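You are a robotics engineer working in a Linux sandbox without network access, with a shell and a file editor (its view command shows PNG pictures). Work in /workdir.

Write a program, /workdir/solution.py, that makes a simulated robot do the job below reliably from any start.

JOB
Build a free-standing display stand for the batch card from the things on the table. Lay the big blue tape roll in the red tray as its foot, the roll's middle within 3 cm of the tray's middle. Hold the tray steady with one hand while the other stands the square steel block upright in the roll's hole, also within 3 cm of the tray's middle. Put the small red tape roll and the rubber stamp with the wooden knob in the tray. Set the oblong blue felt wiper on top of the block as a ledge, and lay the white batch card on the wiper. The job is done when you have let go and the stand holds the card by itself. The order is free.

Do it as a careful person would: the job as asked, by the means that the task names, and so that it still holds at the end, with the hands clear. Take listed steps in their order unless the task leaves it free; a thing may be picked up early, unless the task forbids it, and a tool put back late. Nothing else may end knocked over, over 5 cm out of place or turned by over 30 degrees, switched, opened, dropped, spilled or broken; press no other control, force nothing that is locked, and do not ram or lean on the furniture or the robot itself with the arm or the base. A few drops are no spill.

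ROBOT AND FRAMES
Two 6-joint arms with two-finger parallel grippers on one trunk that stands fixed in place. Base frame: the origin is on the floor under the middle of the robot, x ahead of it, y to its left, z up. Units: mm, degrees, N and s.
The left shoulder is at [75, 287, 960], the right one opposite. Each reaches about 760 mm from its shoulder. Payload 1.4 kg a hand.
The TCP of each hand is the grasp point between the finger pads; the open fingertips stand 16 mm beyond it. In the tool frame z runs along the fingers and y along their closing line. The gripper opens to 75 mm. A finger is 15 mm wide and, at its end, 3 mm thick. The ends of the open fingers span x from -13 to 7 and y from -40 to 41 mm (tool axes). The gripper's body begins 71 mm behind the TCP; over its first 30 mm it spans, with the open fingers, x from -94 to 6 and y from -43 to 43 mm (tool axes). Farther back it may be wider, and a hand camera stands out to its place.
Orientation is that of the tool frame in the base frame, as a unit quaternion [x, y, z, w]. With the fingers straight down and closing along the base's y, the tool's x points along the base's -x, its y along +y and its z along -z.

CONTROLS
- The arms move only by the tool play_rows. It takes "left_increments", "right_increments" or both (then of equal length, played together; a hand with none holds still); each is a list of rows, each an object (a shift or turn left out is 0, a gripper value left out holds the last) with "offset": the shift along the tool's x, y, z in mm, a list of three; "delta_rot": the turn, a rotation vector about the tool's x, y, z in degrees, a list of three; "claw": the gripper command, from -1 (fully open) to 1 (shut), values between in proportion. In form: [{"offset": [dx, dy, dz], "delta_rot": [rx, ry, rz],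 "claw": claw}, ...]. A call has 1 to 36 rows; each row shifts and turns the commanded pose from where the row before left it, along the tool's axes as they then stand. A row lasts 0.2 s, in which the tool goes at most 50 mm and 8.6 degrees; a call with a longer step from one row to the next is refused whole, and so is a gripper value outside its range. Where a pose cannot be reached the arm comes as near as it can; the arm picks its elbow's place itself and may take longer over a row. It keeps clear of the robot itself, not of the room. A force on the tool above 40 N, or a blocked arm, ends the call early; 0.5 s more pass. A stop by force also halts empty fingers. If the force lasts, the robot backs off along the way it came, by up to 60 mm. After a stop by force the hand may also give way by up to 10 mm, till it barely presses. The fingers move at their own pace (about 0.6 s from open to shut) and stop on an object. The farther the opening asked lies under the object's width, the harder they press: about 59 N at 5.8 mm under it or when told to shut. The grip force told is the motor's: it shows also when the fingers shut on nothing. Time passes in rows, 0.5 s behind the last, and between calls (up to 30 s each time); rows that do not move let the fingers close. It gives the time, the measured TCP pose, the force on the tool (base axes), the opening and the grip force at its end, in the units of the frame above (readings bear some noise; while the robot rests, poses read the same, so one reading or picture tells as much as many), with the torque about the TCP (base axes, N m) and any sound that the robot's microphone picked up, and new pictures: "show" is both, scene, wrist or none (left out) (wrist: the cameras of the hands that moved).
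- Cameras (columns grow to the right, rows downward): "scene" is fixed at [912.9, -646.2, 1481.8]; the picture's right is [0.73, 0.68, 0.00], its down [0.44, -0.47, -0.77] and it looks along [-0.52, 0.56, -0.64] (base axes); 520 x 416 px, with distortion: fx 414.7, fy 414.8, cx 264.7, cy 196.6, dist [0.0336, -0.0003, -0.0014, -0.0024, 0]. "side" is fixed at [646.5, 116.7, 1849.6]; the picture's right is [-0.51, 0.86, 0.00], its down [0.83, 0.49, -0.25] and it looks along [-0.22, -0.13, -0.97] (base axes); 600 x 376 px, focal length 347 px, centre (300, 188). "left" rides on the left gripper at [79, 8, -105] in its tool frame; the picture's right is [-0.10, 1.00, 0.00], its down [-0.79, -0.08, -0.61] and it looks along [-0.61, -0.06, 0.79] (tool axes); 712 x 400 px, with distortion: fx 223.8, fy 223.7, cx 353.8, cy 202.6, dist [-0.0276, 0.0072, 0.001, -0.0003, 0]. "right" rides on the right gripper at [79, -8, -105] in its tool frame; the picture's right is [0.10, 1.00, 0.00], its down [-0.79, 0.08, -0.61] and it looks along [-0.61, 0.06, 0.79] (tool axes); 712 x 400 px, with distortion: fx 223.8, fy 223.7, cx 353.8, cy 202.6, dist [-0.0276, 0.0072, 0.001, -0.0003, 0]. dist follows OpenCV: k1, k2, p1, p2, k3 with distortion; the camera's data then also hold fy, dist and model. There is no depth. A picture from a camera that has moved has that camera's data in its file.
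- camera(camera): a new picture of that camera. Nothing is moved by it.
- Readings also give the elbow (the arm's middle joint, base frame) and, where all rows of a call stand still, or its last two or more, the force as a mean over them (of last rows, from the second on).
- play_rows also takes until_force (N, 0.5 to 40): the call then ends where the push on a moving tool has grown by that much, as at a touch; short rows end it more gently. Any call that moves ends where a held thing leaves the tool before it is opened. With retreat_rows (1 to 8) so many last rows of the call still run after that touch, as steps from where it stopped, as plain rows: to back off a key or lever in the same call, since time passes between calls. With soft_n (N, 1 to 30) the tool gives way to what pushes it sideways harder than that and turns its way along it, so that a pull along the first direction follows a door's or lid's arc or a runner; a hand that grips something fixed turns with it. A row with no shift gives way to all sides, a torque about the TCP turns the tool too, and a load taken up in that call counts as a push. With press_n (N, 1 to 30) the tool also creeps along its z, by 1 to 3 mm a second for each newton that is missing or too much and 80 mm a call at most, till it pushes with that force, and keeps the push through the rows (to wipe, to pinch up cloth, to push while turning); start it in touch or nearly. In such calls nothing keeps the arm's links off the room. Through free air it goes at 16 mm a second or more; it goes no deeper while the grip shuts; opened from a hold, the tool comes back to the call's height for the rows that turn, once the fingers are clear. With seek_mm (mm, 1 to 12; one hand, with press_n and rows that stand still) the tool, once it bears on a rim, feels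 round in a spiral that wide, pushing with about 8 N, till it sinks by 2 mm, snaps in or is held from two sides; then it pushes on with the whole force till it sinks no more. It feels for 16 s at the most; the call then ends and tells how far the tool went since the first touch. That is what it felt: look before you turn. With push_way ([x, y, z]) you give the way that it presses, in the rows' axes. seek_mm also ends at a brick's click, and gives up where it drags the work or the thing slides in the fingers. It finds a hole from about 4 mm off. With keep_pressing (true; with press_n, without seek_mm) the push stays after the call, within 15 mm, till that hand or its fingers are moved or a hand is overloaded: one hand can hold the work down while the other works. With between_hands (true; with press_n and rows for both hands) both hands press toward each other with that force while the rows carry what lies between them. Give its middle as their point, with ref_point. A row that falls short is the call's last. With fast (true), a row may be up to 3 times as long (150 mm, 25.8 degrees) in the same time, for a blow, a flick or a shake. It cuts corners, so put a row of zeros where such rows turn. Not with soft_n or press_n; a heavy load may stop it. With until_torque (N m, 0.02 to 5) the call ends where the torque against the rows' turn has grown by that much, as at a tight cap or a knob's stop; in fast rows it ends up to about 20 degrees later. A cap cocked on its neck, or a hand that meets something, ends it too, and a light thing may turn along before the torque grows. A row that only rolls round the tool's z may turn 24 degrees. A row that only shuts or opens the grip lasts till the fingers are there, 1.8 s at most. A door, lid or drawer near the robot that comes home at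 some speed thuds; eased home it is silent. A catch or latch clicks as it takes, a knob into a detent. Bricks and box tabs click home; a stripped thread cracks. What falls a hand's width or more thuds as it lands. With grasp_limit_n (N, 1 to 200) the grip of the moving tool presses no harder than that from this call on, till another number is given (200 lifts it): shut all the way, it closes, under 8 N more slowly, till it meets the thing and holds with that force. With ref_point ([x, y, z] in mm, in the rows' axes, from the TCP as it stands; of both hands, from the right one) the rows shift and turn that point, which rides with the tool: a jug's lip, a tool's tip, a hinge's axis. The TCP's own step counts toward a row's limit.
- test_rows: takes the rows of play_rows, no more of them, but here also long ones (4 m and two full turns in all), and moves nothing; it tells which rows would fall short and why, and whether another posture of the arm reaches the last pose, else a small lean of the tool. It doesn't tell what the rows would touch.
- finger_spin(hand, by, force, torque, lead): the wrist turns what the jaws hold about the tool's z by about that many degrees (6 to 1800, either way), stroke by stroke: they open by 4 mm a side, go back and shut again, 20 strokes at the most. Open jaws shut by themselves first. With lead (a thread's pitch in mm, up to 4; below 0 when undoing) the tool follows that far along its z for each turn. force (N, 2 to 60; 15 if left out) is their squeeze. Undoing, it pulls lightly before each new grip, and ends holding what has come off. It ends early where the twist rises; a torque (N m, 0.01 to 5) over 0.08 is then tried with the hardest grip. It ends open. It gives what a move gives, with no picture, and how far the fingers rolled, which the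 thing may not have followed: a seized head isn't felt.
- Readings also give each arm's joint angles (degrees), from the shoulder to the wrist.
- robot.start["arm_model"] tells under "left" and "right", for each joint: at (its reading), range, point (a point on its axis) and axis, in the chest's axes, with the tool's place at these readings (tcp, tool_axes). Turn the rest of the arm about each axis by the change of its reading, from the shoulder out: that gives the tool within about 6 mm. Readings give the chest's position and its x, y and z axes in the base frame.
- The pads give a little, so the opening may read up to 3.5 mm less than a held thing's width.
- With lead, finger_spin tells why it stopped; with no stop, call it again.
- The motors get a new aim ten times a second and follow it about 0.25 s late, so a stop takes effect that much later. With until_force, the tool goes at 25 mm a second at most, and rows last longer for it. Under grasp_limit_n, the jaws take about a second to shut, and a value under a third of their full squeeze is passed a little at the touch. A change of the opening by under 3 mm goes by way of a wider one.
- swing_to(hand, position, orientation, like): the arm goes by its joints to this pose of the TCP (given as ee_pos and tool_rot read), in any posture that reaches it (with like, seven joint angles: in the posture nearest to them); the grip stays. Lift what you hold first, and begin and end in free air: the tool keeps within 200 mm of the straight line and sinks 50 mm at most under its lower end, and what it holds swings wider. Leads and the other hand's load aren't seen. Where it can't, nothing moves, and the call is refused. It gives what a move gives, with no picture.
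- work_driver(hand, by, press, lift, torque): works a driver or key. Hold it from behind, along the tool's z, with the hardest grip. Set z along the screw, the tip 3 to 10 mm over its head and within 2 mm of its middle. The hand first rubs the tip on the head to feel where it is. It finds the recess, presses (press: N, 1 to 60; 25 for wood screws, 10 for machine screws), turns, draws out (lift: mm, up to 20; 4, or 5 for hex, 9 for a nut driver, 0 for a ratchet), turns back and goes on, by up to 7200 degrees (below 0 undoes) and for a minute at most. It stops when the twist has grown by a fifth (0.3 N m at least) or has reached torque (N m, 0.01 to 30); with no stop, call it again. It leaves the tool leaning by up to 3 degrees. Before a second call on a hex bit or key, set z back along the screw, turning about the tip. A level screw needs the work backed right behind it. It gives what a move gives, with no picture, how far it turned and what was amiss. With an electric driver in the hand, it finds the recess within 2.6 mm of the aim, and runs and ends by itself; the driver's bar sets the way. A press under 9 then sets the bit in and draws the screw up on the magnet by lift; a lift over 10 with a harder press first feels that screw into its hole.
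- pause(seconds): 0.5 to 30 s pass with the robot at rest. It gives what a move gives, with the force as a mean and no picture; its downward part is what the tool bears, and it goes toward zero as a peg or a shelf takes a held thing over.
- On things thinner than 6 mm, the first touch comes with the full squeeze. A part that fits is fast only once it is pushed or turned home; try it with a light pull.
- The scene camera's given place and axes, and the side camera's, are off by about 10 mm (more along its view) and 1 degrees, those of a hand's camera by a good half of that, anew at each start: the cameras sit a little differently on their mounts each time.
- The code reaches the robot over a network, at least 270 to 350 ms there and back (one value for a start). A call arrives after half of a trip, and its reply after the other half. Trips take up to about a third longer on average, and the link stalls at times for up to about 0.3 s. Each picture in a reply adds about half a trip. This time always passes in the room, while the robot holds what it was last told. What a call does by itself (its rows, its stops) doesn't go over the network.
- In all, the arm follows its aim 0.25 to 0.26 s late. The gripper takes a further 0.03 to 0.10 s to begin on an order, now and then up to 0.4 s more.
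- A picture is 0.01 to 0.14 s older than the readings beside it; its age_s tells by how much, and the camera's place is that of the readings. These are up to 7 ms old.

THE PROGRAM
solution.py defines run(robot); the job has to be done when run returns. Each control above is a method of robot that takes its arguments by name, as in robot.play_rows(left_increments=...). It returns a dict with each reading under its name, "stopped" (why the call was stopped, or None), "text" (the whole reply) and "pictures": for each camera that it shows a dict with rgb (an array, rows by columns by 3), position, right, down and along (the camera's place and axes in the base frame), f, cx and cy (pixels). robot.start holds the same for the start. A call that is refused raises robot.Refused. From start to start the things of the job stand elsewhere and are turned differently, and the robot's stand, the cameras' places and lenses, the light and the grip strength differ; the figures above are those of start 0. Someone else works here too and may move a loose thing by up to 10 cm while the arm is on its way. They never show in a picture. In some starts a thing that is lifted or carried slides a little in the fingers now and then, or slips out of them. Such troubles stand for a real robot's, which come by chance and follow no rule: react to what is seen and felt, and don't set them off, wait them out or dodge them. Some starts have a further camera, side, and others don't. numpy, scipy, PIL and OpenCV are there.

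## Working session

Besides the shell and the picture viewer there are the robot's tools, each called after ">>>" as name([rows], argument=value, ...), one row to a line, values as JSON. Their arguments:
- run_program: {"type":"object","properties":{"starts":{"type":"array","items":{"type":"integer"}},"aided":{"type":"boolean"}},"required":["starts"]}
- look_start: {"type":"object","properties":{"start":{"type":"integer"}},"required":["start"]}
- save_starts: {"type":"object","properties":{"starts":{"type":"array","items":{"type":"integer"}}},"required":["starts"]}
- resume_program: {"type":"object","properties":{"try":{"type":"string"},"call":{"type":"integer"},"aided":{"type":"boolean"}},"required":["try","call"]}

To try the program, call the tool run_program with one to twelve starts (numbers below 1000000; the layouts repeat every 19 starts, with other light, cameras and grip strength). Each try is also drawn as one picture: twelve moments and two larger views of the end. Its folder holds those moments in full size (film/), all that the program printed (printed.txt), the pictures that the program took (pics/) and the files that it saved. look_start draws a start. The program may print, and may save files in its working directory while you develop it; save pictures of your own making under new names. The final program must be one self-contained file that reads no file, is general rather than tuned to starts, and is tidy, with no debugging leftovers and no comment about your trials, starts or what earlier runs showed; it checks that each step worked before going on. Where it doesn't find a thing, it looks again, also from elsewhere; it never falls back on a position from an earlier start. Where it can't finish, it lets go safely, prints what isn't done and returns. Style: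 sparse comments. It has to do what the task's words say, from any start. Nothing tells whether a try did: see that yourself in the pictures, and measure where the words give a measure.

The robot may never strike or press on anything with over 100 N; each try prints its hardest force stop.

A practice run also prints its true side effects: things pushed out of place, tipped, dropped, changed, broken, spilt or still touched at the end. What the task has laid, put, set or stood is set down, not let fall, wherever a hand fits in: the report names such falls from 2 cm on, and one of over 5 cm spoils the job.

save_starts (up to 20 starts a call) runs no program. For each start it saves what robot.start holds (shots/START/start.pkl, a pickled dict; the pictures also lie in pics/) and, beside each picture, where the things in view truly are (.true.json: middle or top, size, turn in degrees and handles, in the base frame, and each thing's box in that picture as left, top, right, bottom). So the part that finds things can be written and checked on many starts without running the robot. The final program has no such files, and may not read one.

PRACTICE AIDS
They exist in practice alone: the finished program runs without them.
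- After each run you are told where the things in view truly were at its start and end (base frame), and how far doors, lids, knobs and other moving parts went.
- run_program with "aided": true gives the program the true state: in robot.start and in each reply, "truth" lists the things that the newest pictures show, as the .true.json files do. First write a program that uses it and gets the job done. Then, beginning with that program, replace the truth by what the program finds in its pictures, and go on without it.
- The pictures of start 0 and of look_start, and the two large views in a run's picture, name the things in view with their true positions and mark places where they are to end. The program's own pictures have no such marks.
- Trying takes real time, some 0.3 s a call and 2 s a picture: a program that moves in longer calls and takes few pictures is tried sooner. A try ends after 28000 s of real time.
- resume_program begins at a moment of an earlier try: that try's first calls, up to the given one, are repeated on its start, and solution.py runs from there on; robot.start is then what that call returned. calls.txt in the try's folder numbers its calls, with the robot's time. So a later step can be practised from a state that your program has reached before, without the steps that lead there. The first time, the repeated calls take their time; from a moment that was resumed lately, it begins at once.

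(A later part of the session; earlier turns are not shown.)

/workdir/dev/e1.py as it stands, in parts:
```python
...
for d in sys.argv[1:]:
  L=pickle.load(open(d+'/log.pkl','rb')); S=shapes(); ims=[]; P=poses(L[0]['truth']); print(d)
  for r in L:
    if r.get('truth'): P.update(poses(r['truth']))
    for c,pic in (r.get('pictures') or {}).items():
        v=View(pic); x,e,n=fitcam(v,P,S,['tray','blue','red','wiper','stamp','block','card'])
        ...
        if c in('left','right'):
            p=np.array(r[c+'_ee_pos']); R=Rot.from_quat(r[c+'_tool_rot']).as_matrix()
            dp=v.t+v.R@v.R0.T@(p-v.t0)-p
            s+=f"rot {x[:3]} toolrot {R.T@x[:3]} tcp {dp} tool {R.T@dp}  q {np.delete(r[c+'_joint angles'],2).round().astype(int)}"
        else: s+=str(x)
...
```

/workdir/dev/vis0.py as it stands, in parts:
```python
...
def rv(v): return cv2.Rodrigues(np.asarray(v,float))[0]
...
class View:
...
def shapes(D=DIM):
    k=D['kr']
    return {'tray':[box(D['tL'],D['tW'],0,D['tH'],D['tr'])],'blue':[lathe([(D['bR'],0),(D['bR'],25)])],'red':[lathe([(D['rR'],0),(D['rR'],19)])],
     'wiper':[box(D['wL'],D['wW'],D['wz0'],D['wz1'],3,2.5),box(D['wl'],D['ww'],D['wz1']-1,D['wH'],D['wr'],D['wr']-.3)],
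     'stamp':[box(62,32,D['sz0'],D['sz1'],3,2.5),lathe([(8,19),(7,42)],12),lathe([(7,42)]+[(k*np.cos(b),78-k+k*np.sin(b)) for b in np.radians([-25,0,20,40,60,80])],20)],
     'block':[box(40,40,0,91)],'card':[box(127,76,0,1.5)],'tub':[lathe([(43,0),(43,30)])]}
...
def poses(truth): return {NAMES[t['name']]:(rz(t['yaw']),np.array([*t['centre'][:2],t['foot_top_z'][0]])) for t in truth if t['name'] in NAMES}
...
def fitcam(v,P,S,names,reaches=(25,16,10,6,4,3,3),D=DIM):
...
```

View /workdir/v/a.png

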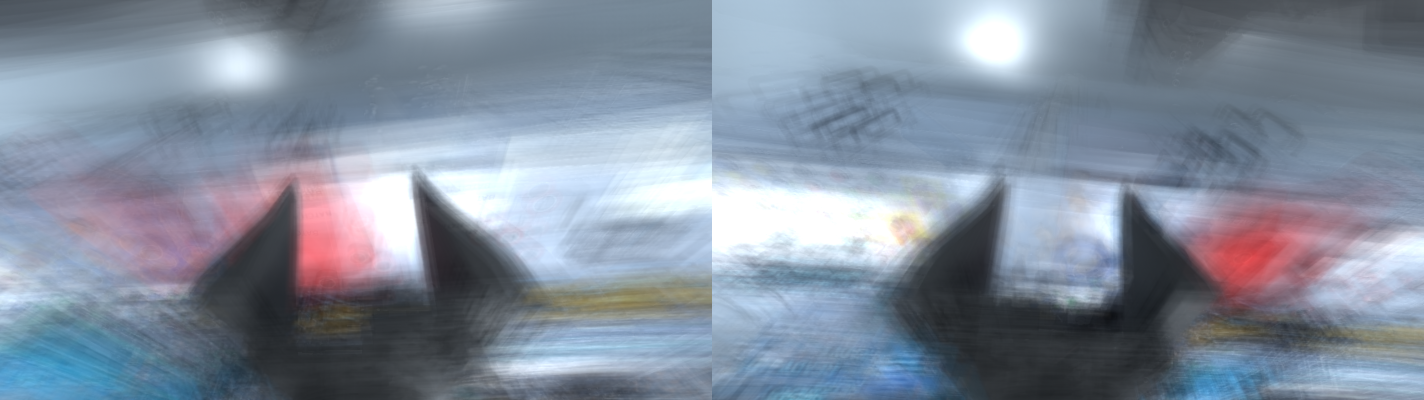

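>>> run_program(starts=[0,1,2,3,4,5], aided=true)

```text
start 0: the program ran to its end; ended at 118 s after 34 calls; force stops 0; side effects: none; picture: runs/004_start0/film.png
truly, at the start (base frame, mm): masking tape middle [611.0, -241.0, 792.0], turned -179.0 degrees; reject tray middle [560.0, 13.0, 805.0], turned -82.0 degrees; height gauge block middle [588.0, 223.0, 825.0], turned 178.0 degrees; insulating tape middle [644.0, 359.0, 789.0], turned -70.0 degrees; rubber stamp middle [483.0, -458.0, 819.0], turned -151.0 degrees; felt wiper middle [423.0, -301.0, 801.0], turned -92.0 degrees; batch card middle [460.0, 290.0, 811.0], turned -90.0 degrees; main switch middle [475.0, -707.0, 852.0], turned to 0.0 degrees (shut -90.0, open 0.0); thermal paste tub middle [460.0, 290.0, 795.0], turned -90.0 degrees; feed start button middle [450.0, -780.0, 847.0], slid to -0.0 (shut 0.0, open 5.0); feed stop button middle [450.0, -840.0, 847.0], slid to -0.0 (shut 0.0, open 5.0)
truly, at the end (base frame, mm): masking tape middle [611.0, -241.0, 792.0], turned -179.0 degrees; reject tray middle [560.0, 13.0, 805.0], turned -82.0 degrees; height gauge block middle [588.0, 223.0, 825.0], turned 178.0 degrees; insulating tape middle [644.0, 359.0, 789.0], turned -70.0 degrees; rubber stamp middle [483.0, -458.0, 819.0], turned -151.0 degrees; felt wiper middle [423.0, -301.0, 801.0], turned -92.0 degrees; batch card middle [460.0, 290.0, 811.0], turned -90.0 degrees; thermal paste tub middle [460.0, 290.0, 795.0], turned -90.0 degrees
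truly, parts that move: main switch turns from -90 (shut) to 0 (open) degrees: 0 at the start, 0 to 0 on the way, 0 at the end; feed start button slides from 0 (shut) to 5 (open) mm: -0 at the start, -0 to -0 on the way, -0 at the end; feed stop button slides from 0 (shut) to 5 (open) mm: -0 at the start, -0 to -0 on the way, -0 at the end; stack pusher slides from 90 (shut) to -500 (open) mm: 0 at the start, 0 to 0 on the way, 0 at the end; pusher back button slides from 0 (shut) to 5 (open) mm: -0 at the start, -0 to -0 on the way, -0 at the end; stack press button slides from 0 (shut) to 5 (open) mm: -0 at the start, -0 to -0 on the way, -0 at the end; cell call button slides from 0 (shut) to 5 (open) mm: -0 at the start, -0 to -0 on the way, -0 at the end; clamp switch turns from -45 (shut) to 45 (open) degrees: -45 at the start, -45 to -45 on the way, -45 at the end
-221.4 1017. ] err [-1.9 -2.   2.2] rot [-0.3 -0.  -0.2] F [-2.3, -0.7, -0.9] gap 74.8 0.0 q [3.9, 31.4, 0.0, 56.6, 73.0, 71.0, -9.5] ik [ 4.  31.8  0.  56.4 72.8 70.7 -9.6] None
6 right t 77.8 cmd [ 399.7 -277.8  968.2] err [ 3.1  1.1 -2.2] rot [ 0.5 -0.3  0.6] F [3.9, 0.3, 1.4] gap 74.8 0.0 q [2.3, 19.0, 0.0, 84.8, 69.9, 91.7, 19.2] ik [ 2.3 18.4  0.  85.  70.4 92.2 19.7] None
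7 right t 83.2 cmd [ 393.   -85.3 1017.4] err [-0.3 -1.6  0.6] rot [ 0.1 -0.4 -0.8] F [-2.8, -3.1, -2.0] gap 74.8 0.1 q [38.0, 19.8, 0.0, 72.7, 78.9, 87.6, -90.2] ik [ 38.1  20.5   0.   71.9  79.5  87.4 -90.9] None
8 right t 87.0 cmd [ 385.   -74.9 1017.5] err [ 0.3  0.8 -1.8] rot [-0.1  0.4  0.3] F [2.7, 3.1, 3.1] gap 74.8 0.1 q [32.7, 7.8, 0.0, 91.2, 49.6, 81.5, -13.0] ik [ 32.7   7.2   0.   91.5  49.3  81.9 -12.8] None
9 right t 91.0 cmd [ 453.4 -337.   954.6] err [-1.8  1.5  0.9] rot [ 0.3 -0.4  0.4] F [-2.0, 0.3, -0.6] gap 74.8 0.0 q [-8.0, 29.9, 0.0, 71.5, 72.8, 92.4, 37.0] ik [-8.1 30.7  0.  70.5 73.4 92.8 37.3] None
10 right t 94.4 cmd [ 497.1 -239.6  979.7] err [-0.3 -1.6 -3.4] rot [-0.   0.9 -0.6] F [5.2, -0.5, 1.7] gap 74.8 0.1 q [6.7, 16.8, 0.0, 89.4, 41.3, 85.9, -6.1] ik [ 6.9 16.1  0.  89.8 40.7 85.7 -6.5] None
11 right t 97.6 cmd [ 476.2 -368.2  953.9] err [-0.3  1.9  0.4] rot [ 0.4 -0.2  0.4] F [-4.2, 0.9, -1.4] gap 74.8 0.0 q [-11.4, 25.1, 0.0, 79.4, 58.0, 92.0, 31.6] ik [-11.5  25.4   0.   79.   58.3  92.4  31.8] None
12 right t 100.9 cmd [ 432.5 -201.7 1016.3] err [-0.6 -1.6 -1.2] rot [ 0.   0.3 -0.5] F [-3.2, -1.2, -2.9] gap 74.8 0.0 q [14.2, 18.6, 0.0, 74.4, 69.3, 85.7, -12.9] ik [ 14.4  18.7   0.   74.   69.4  85.7 -13.1] None
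13 right t 104.5 cmd [393.7 -69.8 964.8] err [0.5 0.3 3. ] rot [ 0.7  0.1 -0.4] F [0.5, 0.8, 2.0] gap 74.8 0.0 q [49.0, 12.6, 0.0, 102.3, 39.9, 114.0, -57.1] ik [ 49.3  12.8   0.  102.9  39.4 114.5 -57.7] None
14 right t 107.7 cmd [ 396.8 -153.3  990.3] err [-0.7 -0.7  1.2] rot [-0.2 -0.1  0.2] F [-3.5, -0.8, -1.5] gap 74.8 0.1 q [25.5, 25.7, 0.0, 69.7, 79.5, 87.8, -25.7] ik [ 25.4  26.    0.   69.5  79.4  87.5 -25.5] None
15 right t 113.3 cmd [ 439.5 -363.3 1002.2] err [ 1.2  1.2 -0. ] rot [ 0.2 -0.3  0.6] F [1.9, 0.0, 0.7] gap 74.8 0.1 q [-9.5, 2.3, 0.0, 101.1, 53.0, 104.2, 96.3] ik [ -9.5   2.3   0.  100.9  53.6 104.7  96.8] None
home right t 117.4 cmd [ 299.5 -300.  1021.9] err [-0.3  0.4 -1.3] rot [ 0.2 -0.2 -0.5] F [-1.7, -0.8, -0.4] gap 74.8 0.0 q [0.1, 3.0, 0.0, 92.2, 84.8, 90.3, 0.9] ik [ 0.3  3.3  0.  91.7 85.2 90.6  0.6] None

start 1: the program ran to its end; ended at 111 s after 34 calls; force stops 0; side effects: none; picture: runs/004_start1/film.png
truly, at the start (base frame, mm): masking tape middle [664.0, -271.0, 792.0], turned 107.0 degrees; reject tray middle [526.0, 3.0, 805.0], turned 84.0 degrees; height gauge block middle [645.0, 343.0, 825.0], turned 36.0 degrees; insulating tape middle [730.0, 404.0, 789.0], turned 55.0 degrees; rubber stamp middle [562.0, -434.0, 819.0], turned 45.0 degrees; felt wiper middle [505.0, -271.0, 801.0], turned -8.0 degrees; batch card middle [510.0, 290.0, 811.0], turned -90.0 degrees; thermal paste tub middle [510.0, 290.0, 795.0], turned -90.0 degrees; main switch middle [525.0, -707.0, 852.0], turned to 0.0 degrees (shut -90.0, open 0.0); feed start button middle [500.0, -780.0, 847.0], slid to -0.0 (shut 0.0, open 5.0)
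truly, at the end (base frame, mm): masking tape middle [664.0, -271.0, 792.0], turned 107.0 degrees; reject tray middle [526.0, 3.0, 805.0], turned 84.0 degrees; height gauge block middle [645.0, 343.0, 825.0], turned 36.0 degrees; insulating tape middle [730.0, 404.0, 789.0], turned 55.0 degrees; rubber stamp middle [562.0, -434.0, 819.0], turned 45.0 degrees; felt wiper middle [505.0, -271.0, 801.0], turned -8.0 degrees; batch card middle [510.0, 290.0, 811.0], turned -90.0 degrees; thermal paste tub middle [510.0, 290.0, 795.0], turned -90.0 degrees
truly, parts that move: main switch turns from -90 (shut) to 0 (open) degrees: 0 at the start, 0 to 0 on the way, 0 at the end; feed start button slides from 0 (shut) to 5 (open) mm: -0 at the start, -0 to -0 on the way, -0 at the end; stack pusher slides from 90 (shut) to -500 (open) mm: 0 at the start, 0 to 0 on the way, 0 at the end; pusher back button slides from 0 (shut) to 5 (open) mm: -0 at the start, -0 to -0 on the way, -0 at the end; stack press button slides from 0 (shut) to 5 (open) mm: -0 at the start, -0 to -0 on the way, -0 at the end; cell call button slides from 0 (shut) to 5 (open) mm: -0 at the start, -0 to -0 on the way, -0 at the end; clamp switch turns from -45 (shut) to 45 (open) degrees: -45 at the start, -45 to -45 on the way, -45 at the end
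 547.7 -285.7  967.5] err [-0.1  2.  -4.8] rot [0.  0.8 0.8] F [3.8, 0.5, 0.1] gap 75.2 0.0 q [0.2, 26.6, 0.0, 79.3, 42.2, 93.7, 35.5] ik [ 0.  25.9  0.  79.6 41.9 94.  36. ] None
6 right t 74.6 cmd [439.8 -76.  955.6] err [-1.7  0.9  2.1] rot [ 0.7 -0.2 -0.3] F [-4.2, -3.1, -1.7] gap 75.2 0.1 q [31.1, 30.8, 0.0, 69.9, 61.8, 96.1, 20.5] ik [31.  31.6  0.  69.1 62.3 96.4 20. ] None
7 right t 79.0 cmd [ 599.1 -151.5  969.8] err [-0.2  0.2  3.6] rot [ 0.1 -0.6 -0. ] F [-2.6, -0.2, -0.1] gap 75.2 0.1 q [16.4, 45.9, 0.0, 45.7, 65.6, 78.7, -100.5] ik [  16.4   46.8    0.    44.7   66.3   78.5 -100.6] None
8 right t 83.4 cmd [ 481.1 -237.7  986.6] err [ 3.2  1.4 -4.4] rot [0.1 0.2 0.6] F [3.1, 0.9, 1.6] gap 75.2 0.0 q [8.5, 30.4, 0.0, 64.9, 68.2, 90.2, 1.4] ik [ 8.4 29.5  0.  65.2 68.6 90.5  1.8] None
9 right t 86.6 cmd [ 474.8 -345.9  969.4] err [ 1.5 -0.3 -4.1] rot [-0.1  0.4 -0.4] F [5.1, 0.7, 1.7] gap 75.2 0.0 q [-4.1, 23.6, 0.0, 79.0, 64.9, 81.3, -72.9] ik [ -4.1  22.9   0.   79.1  65.1  81.1 -73.2] None
10 right t 89.6 cmd [ 466.6 -234.4  976.3] err [-1.3 -0.8  0.4] rot [ 0.3 -0.3  0.4] F [-3.1, 0.2, -0.7] gap 75.2 0.0 q [8.9, 26.8, 0.0, 71.4, 66.9, 86.8, -11.2] ik [  9.2  27.5   0.   70.4  67.4  87.2 -10.7] None
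11 right t 93.4 cmd [ 437.8 -366.6  953.6] err [-0.7 -1.1 -4.3] rot [-0.4  0.6  0.4] F [3.5, -1.7, 0.6] gap 75.2 0.0 q [-22.3, 12.5, 0.0, 102.3, 44.5, 72.5, 45.9] ik [-22.3  11.9   0.  102.4  44.4  72.1  46.4] None
12 right t 96.4 cmd [ 510.  -306.8  964.3] err [-1.7  0.4  2.8] rot [ 0.7 -0.5 -0.4] F [-5.6, -0.4, -2.3] gap 75.2 0.2 q [-0.9, 34.5, 0.0, 62.0, 66.7, 93.2, 13.2] ik [-0.7 35.6  0.  60.8 67.3 93.8 12.8] None
13 right t 100.2 cmd [ 519.8  -96.6 1017.6] err [-0.  -1.4  4.4] rot [ 0.4 -0.4 -0.7] F [-3.2, -2.1, -1.4] gap 75.2 0.1 q [24.6, 36.8, 0.0, 48.5, 66.9, 82.4, -42.5] ik [ 24.7  37.3   0.   48.4  66.9  82.3 -43. ] None
14 right t 104.4 cmd [ 511.  -283.3  967.5] err [-1.1  0.9  2.3] rot [ 0.2 -0.6  0.5] F [-5.8, -0.1, -2.2] gap 75.2 0.1 q [2.0, 39.4, 0.0, 52.9, 75.5, 97.9, 34.5] ik [ 2.  40.5  0.  51.5 76.5 98.2 35. ] None
15 right t 107.8 cmd [ 528.  -153.8  970.1] err [-0.2 -2.5  2.6] rot [-0.2 -0.2 -0.6] F [-5.1, -0.8, -1.9] gap 75.2 0.1 q [10.3, 37.0, 0.0, 60.1, 58.3, 66.6, -12.3] ik [ 10.5  37.6   0.   59.8  58.4  66.2 -12.6] None
home right t 110.6 cmd [ 304.5 -300.  1018.2] err [ 1.2  1.6 -2.6] rot [0.2 0.2 0.3] F [0.1, 0.6, -0.6] gap 75.2 0.1 q [0.6, 4.7, 0.0, 91.6, 84.1, 90.4, 0.6] ik [ 0.3  4.3  0.  91.5 84.5 90.7  0.7] None

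start 2: the program ran to its end; ended at 120 s after 34 calls; force stops 0; side effects: none; picture: runs/004_start2/film.png
truly, at the start (base frame, mm): masking tape middle [582.0, -204.0, 792.0], turned 76.0 degrees; reject tray middle [557.0, 23.0, 805.0], turned 17.0 degrees; height gauge block middle [659.0, 215.0, 825.0], turned -162.0 degrees; insulating tape middle [584.0, 295.0, 789.0], turned 72.0 degrees; rubber stamp middle [537.0, -365.0, 819.0], turned -119.0 degrees; felt wiper middle [464.0, -203.0, 801.0], turned -89.0 degrees; batch card middle [460.0, 290.0, 811.0], turned -90.0 degrees; thermal paste tub middle [460.0, 290.0, 795.0], turned -90.0 degrees; main switch middle [475.0, -707.0, 852.0], turned to 0.0 degrees (shut -90.0, open 0.0); feed start button middle [450.0, -780.0, 847.0], slid to -0.0 (shut 0.0, open 5.0)
truly, at the end (base frame, mm): masking tape middle [582.0, -204.0, 792.0], turned 76.0 degrees; reject tray middle [557.0, 23.0, 805.0], turned 17.0 degrees; height gauge block middle [659.0, 215.0, 825.0], turned -162.0 degrees; insulating tape middle [584.0, 295.0, 789.0], turned 72.0 degrees; rubber stamp middle [537.0, -365.0, 819.0], turned -119.0 degrees; felt wiper middle [464.0, -203.0, 801.0], turned -89.0 degrees; batch card middle [460.0, 290.0, 811.0], turned -90.0 degrees; thermal paste tub middle [460.0, 290.0, 795.0], turned -90.0 degrees; pusher back button middle [710.0, -330.0, 832.0], slid to -0.0 (shut 0.0, open 5.0)
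truly, parts that move: main switch turns from -90 (shut) to 0 (open) degrees: 0 at the start, 0 to 0 on the way, 0 at the end; feed start button slides from 0 (shut) to 5 (open) mm: -0 at the start, -0 to -0 on the way, -0 at the end; stack pusher slides from 90 (shut) to -500 (open) mm: 0 at the start, 0 to 0 on the way, 0 at the end; pusher back button slides from 0 (shut) to 5 (open) mm: -0 at the start, -0 to -0 on the way, -0 at the end; stack press button slides from 0 (shut) to 5 (open) mm: -0 at the start, -0 to -0 on the way, -0 at the end; cell call button slides from 0 (shut) to 5 (open) mm: -0 at the start, -0 to -0 on the way, -0 at the end; clamp switch turns from -45 (shut) to 45 (open) degrees: -45 at the start, -45 to -45 on the way, -45 at the end; feed speed switch turns from -45 (shut) to 45 (open) degrees: -45 at the start, -45 to -45 on the way, -45 at the end
 492.8 -221.4 1017. ] err [-3.8  1.8  3.8] rot [-0.2  0.4 -0.5] F [-5.7, -0.2, -3.1] gap 75.0 0.0 q [4.3, 31.4, 0.0, 56.1, 73.6, 71.0, -8.8] ik [ 4.  31.8  0.  56.4 72.8 70.7 -9.6] None
6 right t 79.0 cmd [ 399.7 -277.8  968.2] err [-0.7  1.4 -3.1] rot [0.4 0.1 0.6] F [3.9, 1.3, 0.9] gap 75.0 0.1 q [2.4, 18.4, 0.0, 85.7, 69.8, 91.7, 19.2] ik [ 2.3 18.4  0.  85.  70.4 92.2 19.7] None
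7 right t 84.5 cmd [ 393.   -85.3 1017.4] err [ 0.5 -2.7  0.5] rot [ 0.1 -0.3 -0.4] F [-3.0, -2.3, -1.9] gap 75.0 0.1 q [37.8, 19.9, 0.0, 72.7, 79.0, 87.6, -90.8] ik [ 38.1  20.5   0.   71.9  79.5  87.4 -90.9] None
8 right t 88.3 cmd [ 385.   -74.9 1017.5] err [-0.5  0.8 -1.9] rot [-0.3  0.3  0.8] F [3.6, 2.4, 2.3] gap 75.0 0.1 q [32.8, 7.7, 0.0, 91.3, 49.6, 81.6, -13.4] ik [ 32.7   7.2   0.   91.5  49.3  81.9 -12.8] None
9 right t 92.4 cmd [ 453.4 -337.   954.6] err [-2.1  2.   0.5] rot [ 0.2 -0.3  0.4] F [-5.2, 1.6, -1.9] gap 75.0 0.0 q [-7.9, 29.8, 0.0, 71.7, 72.8, 92.6, 37.1] ik [-8.1 30.7  0.  70.5 73.4 92.8 37.3] None
10 right t 95.8 cmd [ 497.1 -239.6  979.7] err [-0.7  0.4 -3.8] rot [ 0.   1.  -0.6] F [4.2, 0.1, 1.1] gap 75.0 0.0 q [7.0, 16.8, 0.0, 89.4, 41.3, 86.0, -5.8] ik [ 6.9 16.1  0.  89.8 40.7 85.7 -6.5] None
11 right t 99.1 cmd [ 476.2 -368.2  953.9] err [0.5 1.  1.3] rot [ 0.1 -0.2  0.6] F [-4.0, 0.1, -2.0] gap 75.0 0.1 q [-11.4, 25.3, 0.0, 79.0, 58.2, 92.2, 31.4] ik [-11.5  25.4   0.   79.   58.3  92.4  31.8] None
12 right t 102.5 cmd [ 432.5 -201.7 1016.3] err [-0.9 -1.8 -5.9] rot [ 0.   0.6 -0.4] F [1.0, 0.9, -1.6] gap 75.0 0.1 q [14.2, 18.7, 0.0, 75.3, 68.6, 85.6, -12.9] ik [ 14.4  18.7   0.   74.   69.4  85.7 -13.1] None
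13 right t 106.2 cmd [393.7 -69.8 964.8] err [-0.7  1.2 -1.5] rot [ 0.3  0.8 -0.3] F [1.9, 2.3, 0.5] gap 75.0 0.0 q [49.2, 13.2, 0.0, 102.4, 40.0, 113.9, -57.1] ik [ 49.3  12.8   0.  102.9  39.4 114.5 -57.7] None
14 right t 109.5 cmd [ 396.8 -153.3  990.3] err [-1.7 -1.1  1.6] rot [ 0.2 -0.5  0.4] F [-3.9, -2.2, -2.0] gap 75.0 0.0 q [25.4, 24.9, 0.0, 70.6, 78.9, 87.5, -25.9] ik [ 25.4  26.    0.   69.5  79.4  87.5 -25.5] None
15 right t 115.1 cmd [ 439.5 -363.3 1002.2] err [2.1 1.  0.2] rot [ 0.  -0.5  0.5] F [1.7, -0.5, 0.3] gap 75.0 0.0 q [-9.4, 2.4, 0.0, 101.0, 52.9, 104.4, 96.4] ik [ -9.5   2.3   0.  100.9  53.6 104.7  96.8] None
home right t 119.4 cmd [ 305.3 -300.  1018.3] err [-0.7 -0.6  0.3] rot [ 0.5 -0.2 -0.3] F [-1.9, -0.8, -1.2] gap 75.0 0.1 q [-0.2, 3.9, 0.0, 91.8, 84.1, 90.1, 0.5] ik [ 0.3  4.2  0.  91.5 84.2 90.6  0.6] None

start 3: the program ran to its end; ended at 112 s after 34 calls; force stops 0; side effects: none; picture: runs/004_start3/film.png
truly, at the start (base frame, mm): masking tape middle [555.0, -407.0, 792.0], turned -98.0 degrees; reject tray middle [465.0, -44.0, 805.0], turned 3.0 degrees; height gauge block middle [624.0, 128.0, 825.0], turned 178.0 degrees; insulating tape middle [540.0, 291.0, 789.0], turned -177.0 degrees; rubber stamp middle [527.0, -506.0, 819.0], turned -165.0 degrees; felt wiper middle [380.0, -351.0, 801.0], turned 56.0 degrees; batch card middle [410.0, 190.0, 811.0], turned -90.0 degrees; thermal paste tub middle [410.0, 190.0, 795.0], turned -90.0 degrees; main switch middle [425.0, -807.0, 852.0], turned to 0.0 degrees (shut -90.0, open 0.0)
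truly, at the end (base frame, mm): masking tape middle [555.0, -407.0, 792.0], turned -98.0 degrees; reject tray middle [465.0, -44.0, 805.0], turned 3.0 degrees; height gauge block middle [624.0, 128.0, 825.0], turned 178.0 degrees; insulating tape middle [540.0, 291.0, 789.0], turned -177.0 degrees; rubber stamp middle [527.0, -506.0, 819.0], turned -165.0 degrees; felt wiper middle [380.0, -351.0, 801.0], turned 56.0 degrees; batch card middle [410.0, 190.0, 811.0], turned -90.0 degrees; thermal paste tub middle [410.0, 190.0, 795.0], turned -90.0 degrees; busbar middle [525.0, 563.0, 787.0], turned -87.0 degrees; busbar middle [573.0, 563.0, 787.0], turned -91.0 degrees; pusher back button middle [660.0, -430.0, 832.0], slid to -0.0 (shut 0.0, open 5.0)
truly, parts that move: main switch turns from -90 (shut) to 0 (open) degrees: 0 at the start, 0 to 0 on the way, 0 at the end; stack pusher slides from 90 (shut) to -500 (open) mm: 0 at the start, 0 to 0 on the way, 0 at the end; pusher back button slides from 0 (shut) to 5 (open) mm: -0 at the start, -0 to -0 on the way, -0 at the end; stack press button slides from 0 (shut) to 5 (open) mm: -0 at the start, -0 to -0 on the way, -0 at the end; cell call button slides from 0 (shut) to 5 (open) mm: -0 at the start, -0 to -0 on the way, -0 at the end; clamp switch turns from -45 (shut) to 45 (open) degrees: -45 at the start, -45 to -45 on the way, -45 at the end
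.6  992.4] err [-1.8 -1.3 -1.1] rot [-0.4 -0.1 -0.7] F [-4.1, -0.8, -2.0] gap 74.9 0.1 q [-11.1, 1.6, 0.0, 100.6, 59.1, 81.9, -51.5] ik [-11.    2.2   0.   99.7  59.8  81.3 -52. ] None
6 right t 77.6 cmd [ 356.8 -134.6  989.3] err [-3.1 -1.8 -1.4] rot [0.  0.4 0.5] F [-2.5, -1.6, -1.2] gap 74.9 0.0 q [30.1, -0.4, 0.0, 104.4, 50.1, 94.5, 9.6] ik [ 30.3   0.    0.  103.7  50.   95.   10.1] None
7 right t 79.6 cmd [ 382.8  -78.6 1017.4] err [ 0.3 -2.1  1. ] rot [ 0.  -0.5 -0.6] F [-4.3, -2.8, -3.2] gap 74.9 0.0 q [33.3, 11.6, 0.0, 84.3, 57.8, 88.5, 1.9] ik [33.4 12.3  0.  83.5 58.3 88.   1.7] None
8 right t 81.9 cmd [458.4 -62.9 963.1] err [-1.7 -0.3  3.2] rot [-0.2 -0.5  0.1] F [-6.5, -3.0, -2.0] gap 74.9 0.0 q [30.7, 37.4, 0.0, 57.5, 67.5, 85.6, -15.2] ik [ 30.5  38.4   0.   56.6  67.9  85.2 -15.3] None
9 right t 86.4 cmd [ 363.3 -411.8  960.8] err [-0.7  1.4  1. ] rot [ 0.  -0.3  0.4] F [-3.8, 2.4, -1.3] gap 74.9 0.1 q [-24.9, 17.5, 0.0, 88.4, 73.1, 89.8, 37.5] ik [-25.   18.    0.   87.9  73.3  89.9  37.7] None
10 right t 89.8 cmd [ 388.  -101.   953.2] err [-0.8  1.2  1.3] rot [ 0.7 -0.4 -0.2] F [-0.9, -0.5, 0.5] gap 74.9 0.0 q [28.9, 31.5, 0.0, 69.7, 75.8, 90.9, 27.1] ik [28.8 32.2  0.  68.9 76.6 91.2 26.8] None
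11 right t 92.3 cmd [ 442.8 -221.4 1017. ] err [-1.  -1.1 -6.2] rot [-0.4  1.  -0.3] F [-0.5, -0.1, -2.5] gap 74.9 0.1 q [4.5, 19.3, 0.0, 75.9, 67.0, 70.8, -10.2] ik [  4.5  18.8   0.   75.4  67.1  70.4 -10.4] None
12 right t 95.8 cmd [ 507.5 -406.7  951.6] err [-0.2  1.9  2.8] rot [ 0.2 -0.4  0.6] F [-7.4, 1.9, -2.1] gap 74.9 0.0 q [-14.4, 48.2, 0.0, 41.1, 82.4, 94.9, 32.4] ik [-14.5  48.9   0.   40.4  82.7  95.1  32.9] None
13 right t 100.3 cmd [ 349.7 -277.8  968.2] err [ 1.  -1.7 -2.1] rot [-0.1  0.1 -0.3] F [2.3, -0.1, 0.9] gap 74.9 0.1 q [12.6, 4.7, 0.0, 103.0, 66.8, 93.2, -50.7] ik [ 13.    4.3   0.  103.   67.1  93.2 -50.8] None
14 right t 104.8 cmd [ 485.6 -297.3  992.5] err [-0.9  2.   2.2] rot [ 0.1 -0.5  0.6] F [-11.0, 0.3, -5.7] gap 74.9 0.2 q [-0.1, 35.3, 0.0, 53.7, 81.3, 97.9, 40.3] ik [-0.3 36.2  0.  52.8 81.8 98.  40.6] None
15 right t 108.3 cmd [ 459.4  -62.2 1006.5] err [-1.3 -2.8  1.6] rot [-0.2 -0.2 -0.5] F [-3.2, -2.2, -0.1] gap 74.9 0.0 q [24.3, 27.3, 0.0, 67.4, 57.6, 74.2, 6.2] ik [24.5 28.1  0.  66.5 57.8 73.8  6. ] None
home right t 111.4 cmd [ 272.7 -300.  1020.7] err [ 3.7  2.1 -0.6] rot [0.1 0.  0.2] F [3.5, 1.0, 1.2] gap 74.9 0.1 q [0.7, -2.0, 0.0, 97.4, 84.6, 90.4, 0.7] ik [ 0.3 -2.8  0.  98.  84.7 90.5  0.4] None

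start 4: the program ran to its end; ended at 110 s after 34 calls; force stops 0; side effects: none; picture: runs/004_start4/film.png
truly, at the start (base frame, mm): masking tape middle [538.0, -339.0, 792.0], turned -158.0 degrees; reject tray middle [479.0, 30.0, 805.0], turned 158.0 degrees; height gauge block middle [526.0, 283.0, 825.0], turned -17.0 degrees; insulating tape middle [510.0, 397.0, 789.0], turned -175.0 degrees; rubber stamp middle [413.0, -453.0, 819.0], turned 169.0 degrees; felt wiper middle [397.0, -305.0, 801.0], turned 166.0 degrees; batch card middle [410.0, 290.0, 811.0], turned -90.0 degrees; thermal paste tub middle [410.0, 290.0, 795.0], turned -90.0 degrees; main switch middle [425.0, -707.0, 852.0], turned to 0.0 degrees (shut -90.0, open 0.0); feed start button middle [400.0, -780.0, 847.0], slid to -0.0 (shut 0.0, open 5.0); feed stop button middle [400.0, -840.0, 847.0], slid to -0.0 (shut 0.0, open 5.0); clamp switch middle [660.0, -508.0, 838.0], turned to -45.0 degrees (shut -45.0, open 45.0); feed speed switch middle [480.0, -820.0, 853.0], turned to -45.0 degrees (shut -45.0, open 45.0); cell call button middle [660.0, -440.0, 832.0], slid to -0.0 (shut 0.0, open 5.0)
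truly, at the end (base frame, mm): masking tape middle [538.0, -339.0, 792.0], turned -158.0 degrees; reject tray middle [479.0, 30.0, 805.0], turned 158.0 degrees; height gauge block middle [526.0, 283.0, 825.0], turned -17.0 degrees; insulating tape middle [510.0, 397.0, 789.0], turned -175.0 degrees; rubber stamp middle [413.0, -453.0, 819.0], turned 169.0 degrees; felt wiper middle [397.0, -305.0, 801.0], turned 166.0 degrees; batch card middle [410.0, 290.0, 811.0], turned -90.0 degrees; thermal paste tub middle [410.0, 290.0, 795.0], turned -90.0 degrees; pusher back button middle [660.0, -330.0, 832.0], slid to -0.0 (shut 0.0, open 5.0); stack press button middle [660.0, -385.0, 832.0], slid to -0.0 (shut 0.0, open 5.0); cell call button middle [660.0, -440.0, 832.0], slid to -0.0 (shut 0.0, open 5.0); clamp switch middle [660.0, -508.0, 838.0], turned to -45.0 degrees (shut -45.0, open 45.0)
truly, parts that move: main switch turns from -90 (shut) to 0 (open) degrees: 0 at the start, 0 to 0 on the way, 0 at the end; feed start button slides from 0 (shut) to 5 (open) mm: -0 at the start, -0 to -0 on the way, -0 at the end; feed stop button slides from 0 (shut) to 5 (open) mm: -0 at the start, -0 to -0 on the way, -0 at the end; clamp switch turns from -45 (shut) to 45 (open) degrees: -45 at the start, -45 to -45 on the way, -45 at the end; feed speed switch turns from -45 (shut) to 45 (open) degrees: -45 at the start, -45 to -45 on the way, -45 at the end; cell call button slides from 0 (shut) to 5 (open) mm: -0 at the start, -0 to -0 on the way, -0 at the end; stack pusher slides from 90 (shut) to -500 (open) mm: 0 at the start, 0 to 0 on the way, 0 at the end; pusher back button slides from 0 (shut) to 5 (open) mm: -0 at the start, -0 to -0 on the way, -0 at the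 end
-372.6  992.4] err [-1.2 -1.3 -0.7] rot [ 0.  -0.2 -0.4] F [-3.2, 1.3, -2.1] gap 75.0 0.1 q [-11.3, 1.8, 0.0, 100.2, 59.4, 81.2, -52.0] ik [-11.    2.2   0.   99.7  59.8  81.3 -52. ] None
6 right t 76.5 cmd [ 356.8 -134.6  989.3] err [-4.  -0.9 -0.9] rot [0.  0.6 0.4] F [-3.1, -1.4, -2.0] gap 75.0 0.1 q [30.3, -0.4, 0.0, 104.2, 50.4, 94.5, 9.9] ik [ 30.3   0.    0.  103.7  50.   95.   10.1] None
7 right t 78.5 cmd [ 382.8  -78.6 1017.4] err [-0.5 -2.8  0.7] rot [-0.  -0.4 -0.4] F [-3.5, -2.5, -3.4] gap 75.0 0.0 q [33.2, 11.5, 0.0, 84.4, 57.8, 88.3, 1.9] ik [33.4 12.3  0.  83.5 58.3 88.   1.7] None
8 right t 80.8 cmd [458.4 -62.9 963.1] err [-2.  -0.7  2.7] rot [ 0.1 -0.3 -0.2] F [-6.8, -3.8, -2.2] gap 75.0 0.0 q [30.5, 37.4, 0.0, 57.6, 67.5, 85.3, -15.0] ik [ 30.5  38.4   0.   56.6  67.9  85.2 -15.3] None
9 right t 85.2 cmd [ 363.3 -411.8  960.8] err [-1.   0.8 -0.4] rot [ 0.1 -0.4  0.3] F [-3.1, 1.3, -1.8] gap 75.0 0.1 q [-25.1, 17.5, 0.0, 88.7, 72.8, 89.7, 37.4] ik [-25.   18.    0.   87.9  73.3  89.9  37.7] None
10 right t 88.7 cmd [ 388.  -101.   953.2] err [-2.   0.3  1.9] rot [ 0.8 -0.1 -0.2] F [-4.9, -2.2, -2.4] gap 75.0 0.1 q [28.8, 31.2, 0.0, 69.9, 76.1, 90.7, 27.0] ik [28.8 32.2  0.  68.9 76.6 91.2 26.8] None
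11 right t 91.2 cmd [ 442.8 -221.4 1017. ] err [-1.7 -1.7 -8.6] rot [-0.5  1.2 -0.7] F [0.7, 0.9, -1.0] gap 75.0 0.0 q [4.4, 19.2, 0.0, 76.6, 66.6, 70.9, -10.0] ik [  4.5  18.8   0.   75.4  67.1  70.4 -10.4] None
12 right t 94.6 cmd [ 507.5 -406.7  951.6] err [-1.   1.5  1.5] rot [ 0.4 -0.3  0.5] F [6.8, -1.4, 2.9] gap 75.0 0.1 q [-14.5, 48.2, 0.0, 41.4, 82.3, 94.7, 32.5] ik [-14.5  48.9   0.   40.4  82.7  95.1  32.9] None
13 right t 99.0 cmd [ 349.7 -277.8  968.2] err [ 2.  -1.5 -1.2] rot [ 0.1 -0.2 -0.3] F [3.3, 0.0, 1.0] gap 75.0 0.0 q [12.6, 4.4, 0.0, 103.1, 66.6, 93.2, -50.9] ik [ 13.    4.3   0.  103.   67.1  93.2 -50.8] None
14 right t 103.4 cmd [ 485.6 -297.3  992.5] err [-1.2  2.2  2.2] rot [ 0.1 -0.2  0.5] F [-2.1, 0.7, -0.4] gap 75.0 0.1 q [-0.1, 35.6, 0.0, 53.3, 81.7, 97.8, 40.3] ik [-0.3 36.2  0.  52.8 81.8 98.  40.6] None
15 right t 106.8 cmd [ 459.4  -62.2 1006.5] err [-3.7 -2.7 -0. ] rot [-0.3  0.2 -0.4] F [-5.6, -2.3, -2.6] gap 75.0 0.0 q [24.5, 27.2, 0.0, 67.8, 57.7, 74.1, 6.2] ik [24.5 28.1  0.  66.5 57.8 73.8  6. ] None
home right t 109.9 cmd [ 302.8 -300.  1019.9] err [ 3.7  0.2 -2.3] rot [ 0.1 -0.1 -0.2] F [3.7, 0.5, 2.5] gap 75.0 0.1 q [0.3, 4.4, 0.0, 91.5, 84.0, 90.6, 1.0] ik [ 0.3  3.8  0.  91.6 84.6 90.7  0.8] None

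start 5: the program ran to its end; ended at 119 s after 34 calls; force stops 0; side effects: none; picture: runs/004_start5/film.png
truly, at the start (base frame, mm): masking tape middle [611.0, -291.0, 792.0], turned 99.0 degrees; reject tray middle [616.0, -25.0, 805.0], turned 87.0 degrees; height gauge block middle [592.0, 218.0, 825.0], turned 18.0 degrees; insulating tape middle [530.0, 341.0, 789.0], turned -18.0 degrees; rubber stamp middle [540.0, -493.0, 819.0], turned -152.0 degrees; felt wiper middle [483.0, -320.0, 801.0], turned -78.0 degrees; batch card middle [460.0, 240.0, 811.0], turned -90.0 degrees; thermal paste tub middle [460.0, 240.0, 795.0], turned -90.0 degrees; main switch middle [475.0, -757.0, 852.0], turned to 0.0 degrees (shut -90.0, open 0.0); feed start button middle [450.0, -830.0, 847.0], slid to -0.0 (shut 0.0, open 5.0)
truly, at the end (base frame, mm): masking tape middle [611.0, -291.0, 792.0], turned 99.0 degrees; reject tray middle [616.0, -25.0, 805.0], turned 87.0 degrees; height gauge block middle [592.0, 218.0, 825.0], turned 18.0 degrees; insulating tape middle [530.0, 341.0, 789.0], turned -18.0 degrees; rubber stamp middle [540.0, -493.0, 819.0], turned -152.0 degrees; felt wiper middle [483.0, -320.0, 801.0], turned -78.0 degrees; batch card middle [460.0, 240.0, 811.0], turned -90.0 degrees; thermal paste tub middle [460.0, 240.0, 795.0], turned -90.0 degrees
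truly, parts that move: main switch turns from -90 (shut) to 0 (open) degrees: 0 at the start, 0 to 0 on the way, 0 at the end; feed start button slides from 0 (shut) to 5 (open) mm: -0 at the start, -0 to -0 on the way, -0 at the end; stack pusher slides from 90 (shut) to -500 (open) mm: 0 at the start, 0 to 0 on the way, 0 at the end; pusher back button slides from 0 (shut) to 5 (open) mm: -0 at the start, -0 to -0 on the way, -0 at the end; stack press button slides from 0 (shut) to 5 (open) mm: -0 at the start, -0 to -0 on the way, -0 at the end; cell call button slides from 0 (shut) to 5 (open) mm: -0 at the start, -0 to -0 on the way, -0 at the end; clamp switch turns from -45 (shut) to 45 (open) degrees: -45 at the start, -45 to -45 on the way, -45 at the end
 -221.4 1017. ] err [-1.8 -0.9  4.9] rot [-0.2 -0.1 -0.4] F [-5.5, -0.1, -1.9] gap 74.9 0.1 q [4.0, 31.3, 0.0, 56.1, 73.3, 71.0, -9.3] ik [ 4.  31.8  0.  56.4 72.8 70.7 -9.6] None
6 right t 78.8 cmd [ 399.7 -277.8  968.2] err [ 0.8  3.8 -3.2] rot [0.5 0.2 0.8] F [2.8, 1.8, 0.9] gap 74.9 0.0 q [2.7, 18.8, 0.0, 85.2, 70.0, 91.7, 19.3] ik [ 2.3 18.4  0.  85.  70.4 92.2 19.7] None
7 right t 84.3 cmd [ 393.   -85.3 1017.4] err [-1.1 -2.5  2.6] rot [ 0.3 -0.4 -0.4] F [-2.6, -1.7, -1.5] gap 74.9 0.0 q [37.9, 19.7, 0.0, 72.4, 79.3, 87.4, -90.6] ik [ 38.1  20.5   0.   71.9  79.5  87.4 -90.9] None
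8 right t 88.1 cmd [ 385.   -74.9 1017.5] err [-1.5  3.  -1.6] rot [-0.1  0.4  0.8] F [2.8, 2.8, 1.8] gap 74.9 0.0 q [33.1, 7.7, 0.0, 91.2, 49.6, 81.7, -13.1] ik [ 32.7   7.2   0.   91.5  49.3  81.9 -12.8] None
9 right t 92.1 cmd [ 453.4 -337.   954.6] err [-1.2  2.8  1.2] rot [ 0.2 -0.2  0.5] F [-6.0, -0.2, -1.9] gap 74.9 0.1 q [-7.8, 30.1, 0.0, 71.2, 73.1, 92.5, 37.1] ik [-8.1 30.7  0.  70.5 73.4 92.8 37.3] None
10 right t 95.6 cmd [ 497.1 -239.6  979.7] err [ 0.3 -1.3 -4.2] rot [-0.1  0.7 -0.9] F [3.8, 0.8, 1.3] gap 74.9 0.0 q [6.8, 16.8, 0.0, 89.6, 40.9, 86.1, -5.9] ik [ 6.9 16.1  0.  89.8 40.7 85.7 -6.5] None
11 right t 98.8 cmd [ 476.2 -368.2  953.9] err [-1.6  2.9  1.3] rot [ 0.3 -0.2  0.5] F [-4.7, 1.6, -1.7] gap 74.9 0.1 q [-11.3, 24.8, 0.0, 79.7, 58.1, 92.0, 31.6] ik [-11.5  25.4   0.   79.   58.3  92.4  31.8] None
12 right t 102.2 cmd [ 432.5 -201.7 1016.3] err [-0.4 -2.4 -1.2] rot [ 0.   0.3 -0.5] F [-0.5, -1.7, -0.5] gap 74.9 0.1 q [14.1, 18.7, 0.0, 74.3, 69.4, 85.7, -13.0] ik [ 14.4  18.7   0.   74.   69.4  85.7 -13.1] None
13 right t 105.9 cmd [393.7 -69.8 964.8] err [-0.7  0.5 -3.4] rot [ 0.4  0.7 -0.2] F [2.5, 2.8, 0.8] gap 74.9 0.1 q [49.2, 13.2, 0.0, 102.9, 39.5, 113.9, -57.2] ik [ 49.3  12.8   0.  102.9  39.4 114.5 -57.7] None
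14 right t 109.1 cmd [ 396.8 -153.3  990.3] err [-0.9  0.8  1.3] rot [-0.2 -0.2  0.1] F [-4.4, -1.5, -1.5] gap 74.9 0.1 q [25.7, 25.7, 0.0, 69.5, 79.4, 87.8, -25.5] ik [ 25.4  26.    0.   69.5  79.4  87.5 -25.5] None
15 right t 114.7 cmd [ 439.5 -363.3 1002.2] err [1.4 1.8 0.9] rot [ 0.3 -0.4  0.7] F [2.8, -0.1, 1.0] gap 74.9 0.1 q [-9.4, 2.2, 0.0, 100.9, 53.1, 104.1, 96.3] ik [ -9.5   2.3   0.  100.9  53.6 104.7  96.8] None
home right t 119.0 cmd [ 290.9 -300.  1020.5] err [ 0.7 -1.1 -0.3] rot [ 0.3  0.1 -0.8] F [-0.2, -1.4, -0.7] gap 74.9 0.1 q [-0.4, 1.4, 0.0, 94.1, 84.6, 90.1, 0.6] ik [ 0.2  1.2  0.  94.2 84.6 90.5  0.5] None
```

```bash
cd /workdir && cat > dev/e2.py <<'E'
import sys,pickle; sys.path.insert(0,'dev')
from vis0 import *
ALL=['tray','blue','red','wiper','stamp','block','card']
def best(v,P,S,inits):
    out=[]
    for R,t in inits:
        v.R,v.t=R,t
        try: x,e,n=fitcam(v,P,S,ALL)
        except Exception as ex: continue
        out.append((n/(e+.5),x,e,n,v.R.copy(),v.t.copy()))
    o=max(out,key=lambda a:a[0]); v.R,v.t=o[4:]; return o[1:4]
for d in sys.argv[1:]:
  L=pickle.load(open(d+'/log.pkl','rb')); S=shapes(); P=poses(L[0]['truth']); out=[]
  for c in('left','right'):
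    rs=[r for r in L if c in (r.get('pictures') or {})]
    # tool-frame start from best of first views
    c0=[]
    for r in rs[1:5]:
        v=View(r['pictures'][c]); x,e,n=best(v,P,S,[(v.R0@rv(np.radians([a,b,0])),v.t0) for a in(-8,0,8) for b in (-5,5)])
        c0.append((n/(e+.5),v.R0.T@v.R,v.R0.T@(v.t-v.t0)))
    _,dR,dt=max(c0,key=lambda a:a[0]); 
    for r in rs:
        v=View(r['pictures'][c]); x,e,n=best(v,P,S,[(v.R0@dR,v.t0+v.R0@dt)]+[(rv(np.radians([0,a,0]))@v.R0,v.t0) for a in(-7,0,7)])
        out.append(dict(c=c,q=r[c+'_joint angles'],p=r[c+'_ee_pos'],quat=r[c+'_tool_rot'],F=r.get(c+'_mean force'),R=v.R,t=v.t,R0=v.R0,t0=v.t0,e=e,n=n,i=[id(a) for a in L].index(id(r))))
  pickle.dump(out,open(d+'/cams.pkl','wb'))
  print(d,[(round(o['e'],1),o['n']) for o in out if o['e']>.55 or o['n']<150])
E
export OMP_NUM_THREADS=1 OPENBLAS_NUM_THREADS=1; (python3 dev/e2.py runs/004_start{0,1,2} & python3 dev/e2.py runs/004_start{3,4,5}; wait) | sed 's/np.float64//g'
```

```text
runs/004_start0 [((0.2), 127)]
runs/004_start1 []
runs/004_start2 [((0.2), 52)]
runs/004_start3 []
runs/004_start4 []
runs/004_start5 [((0.2), 112)]
```

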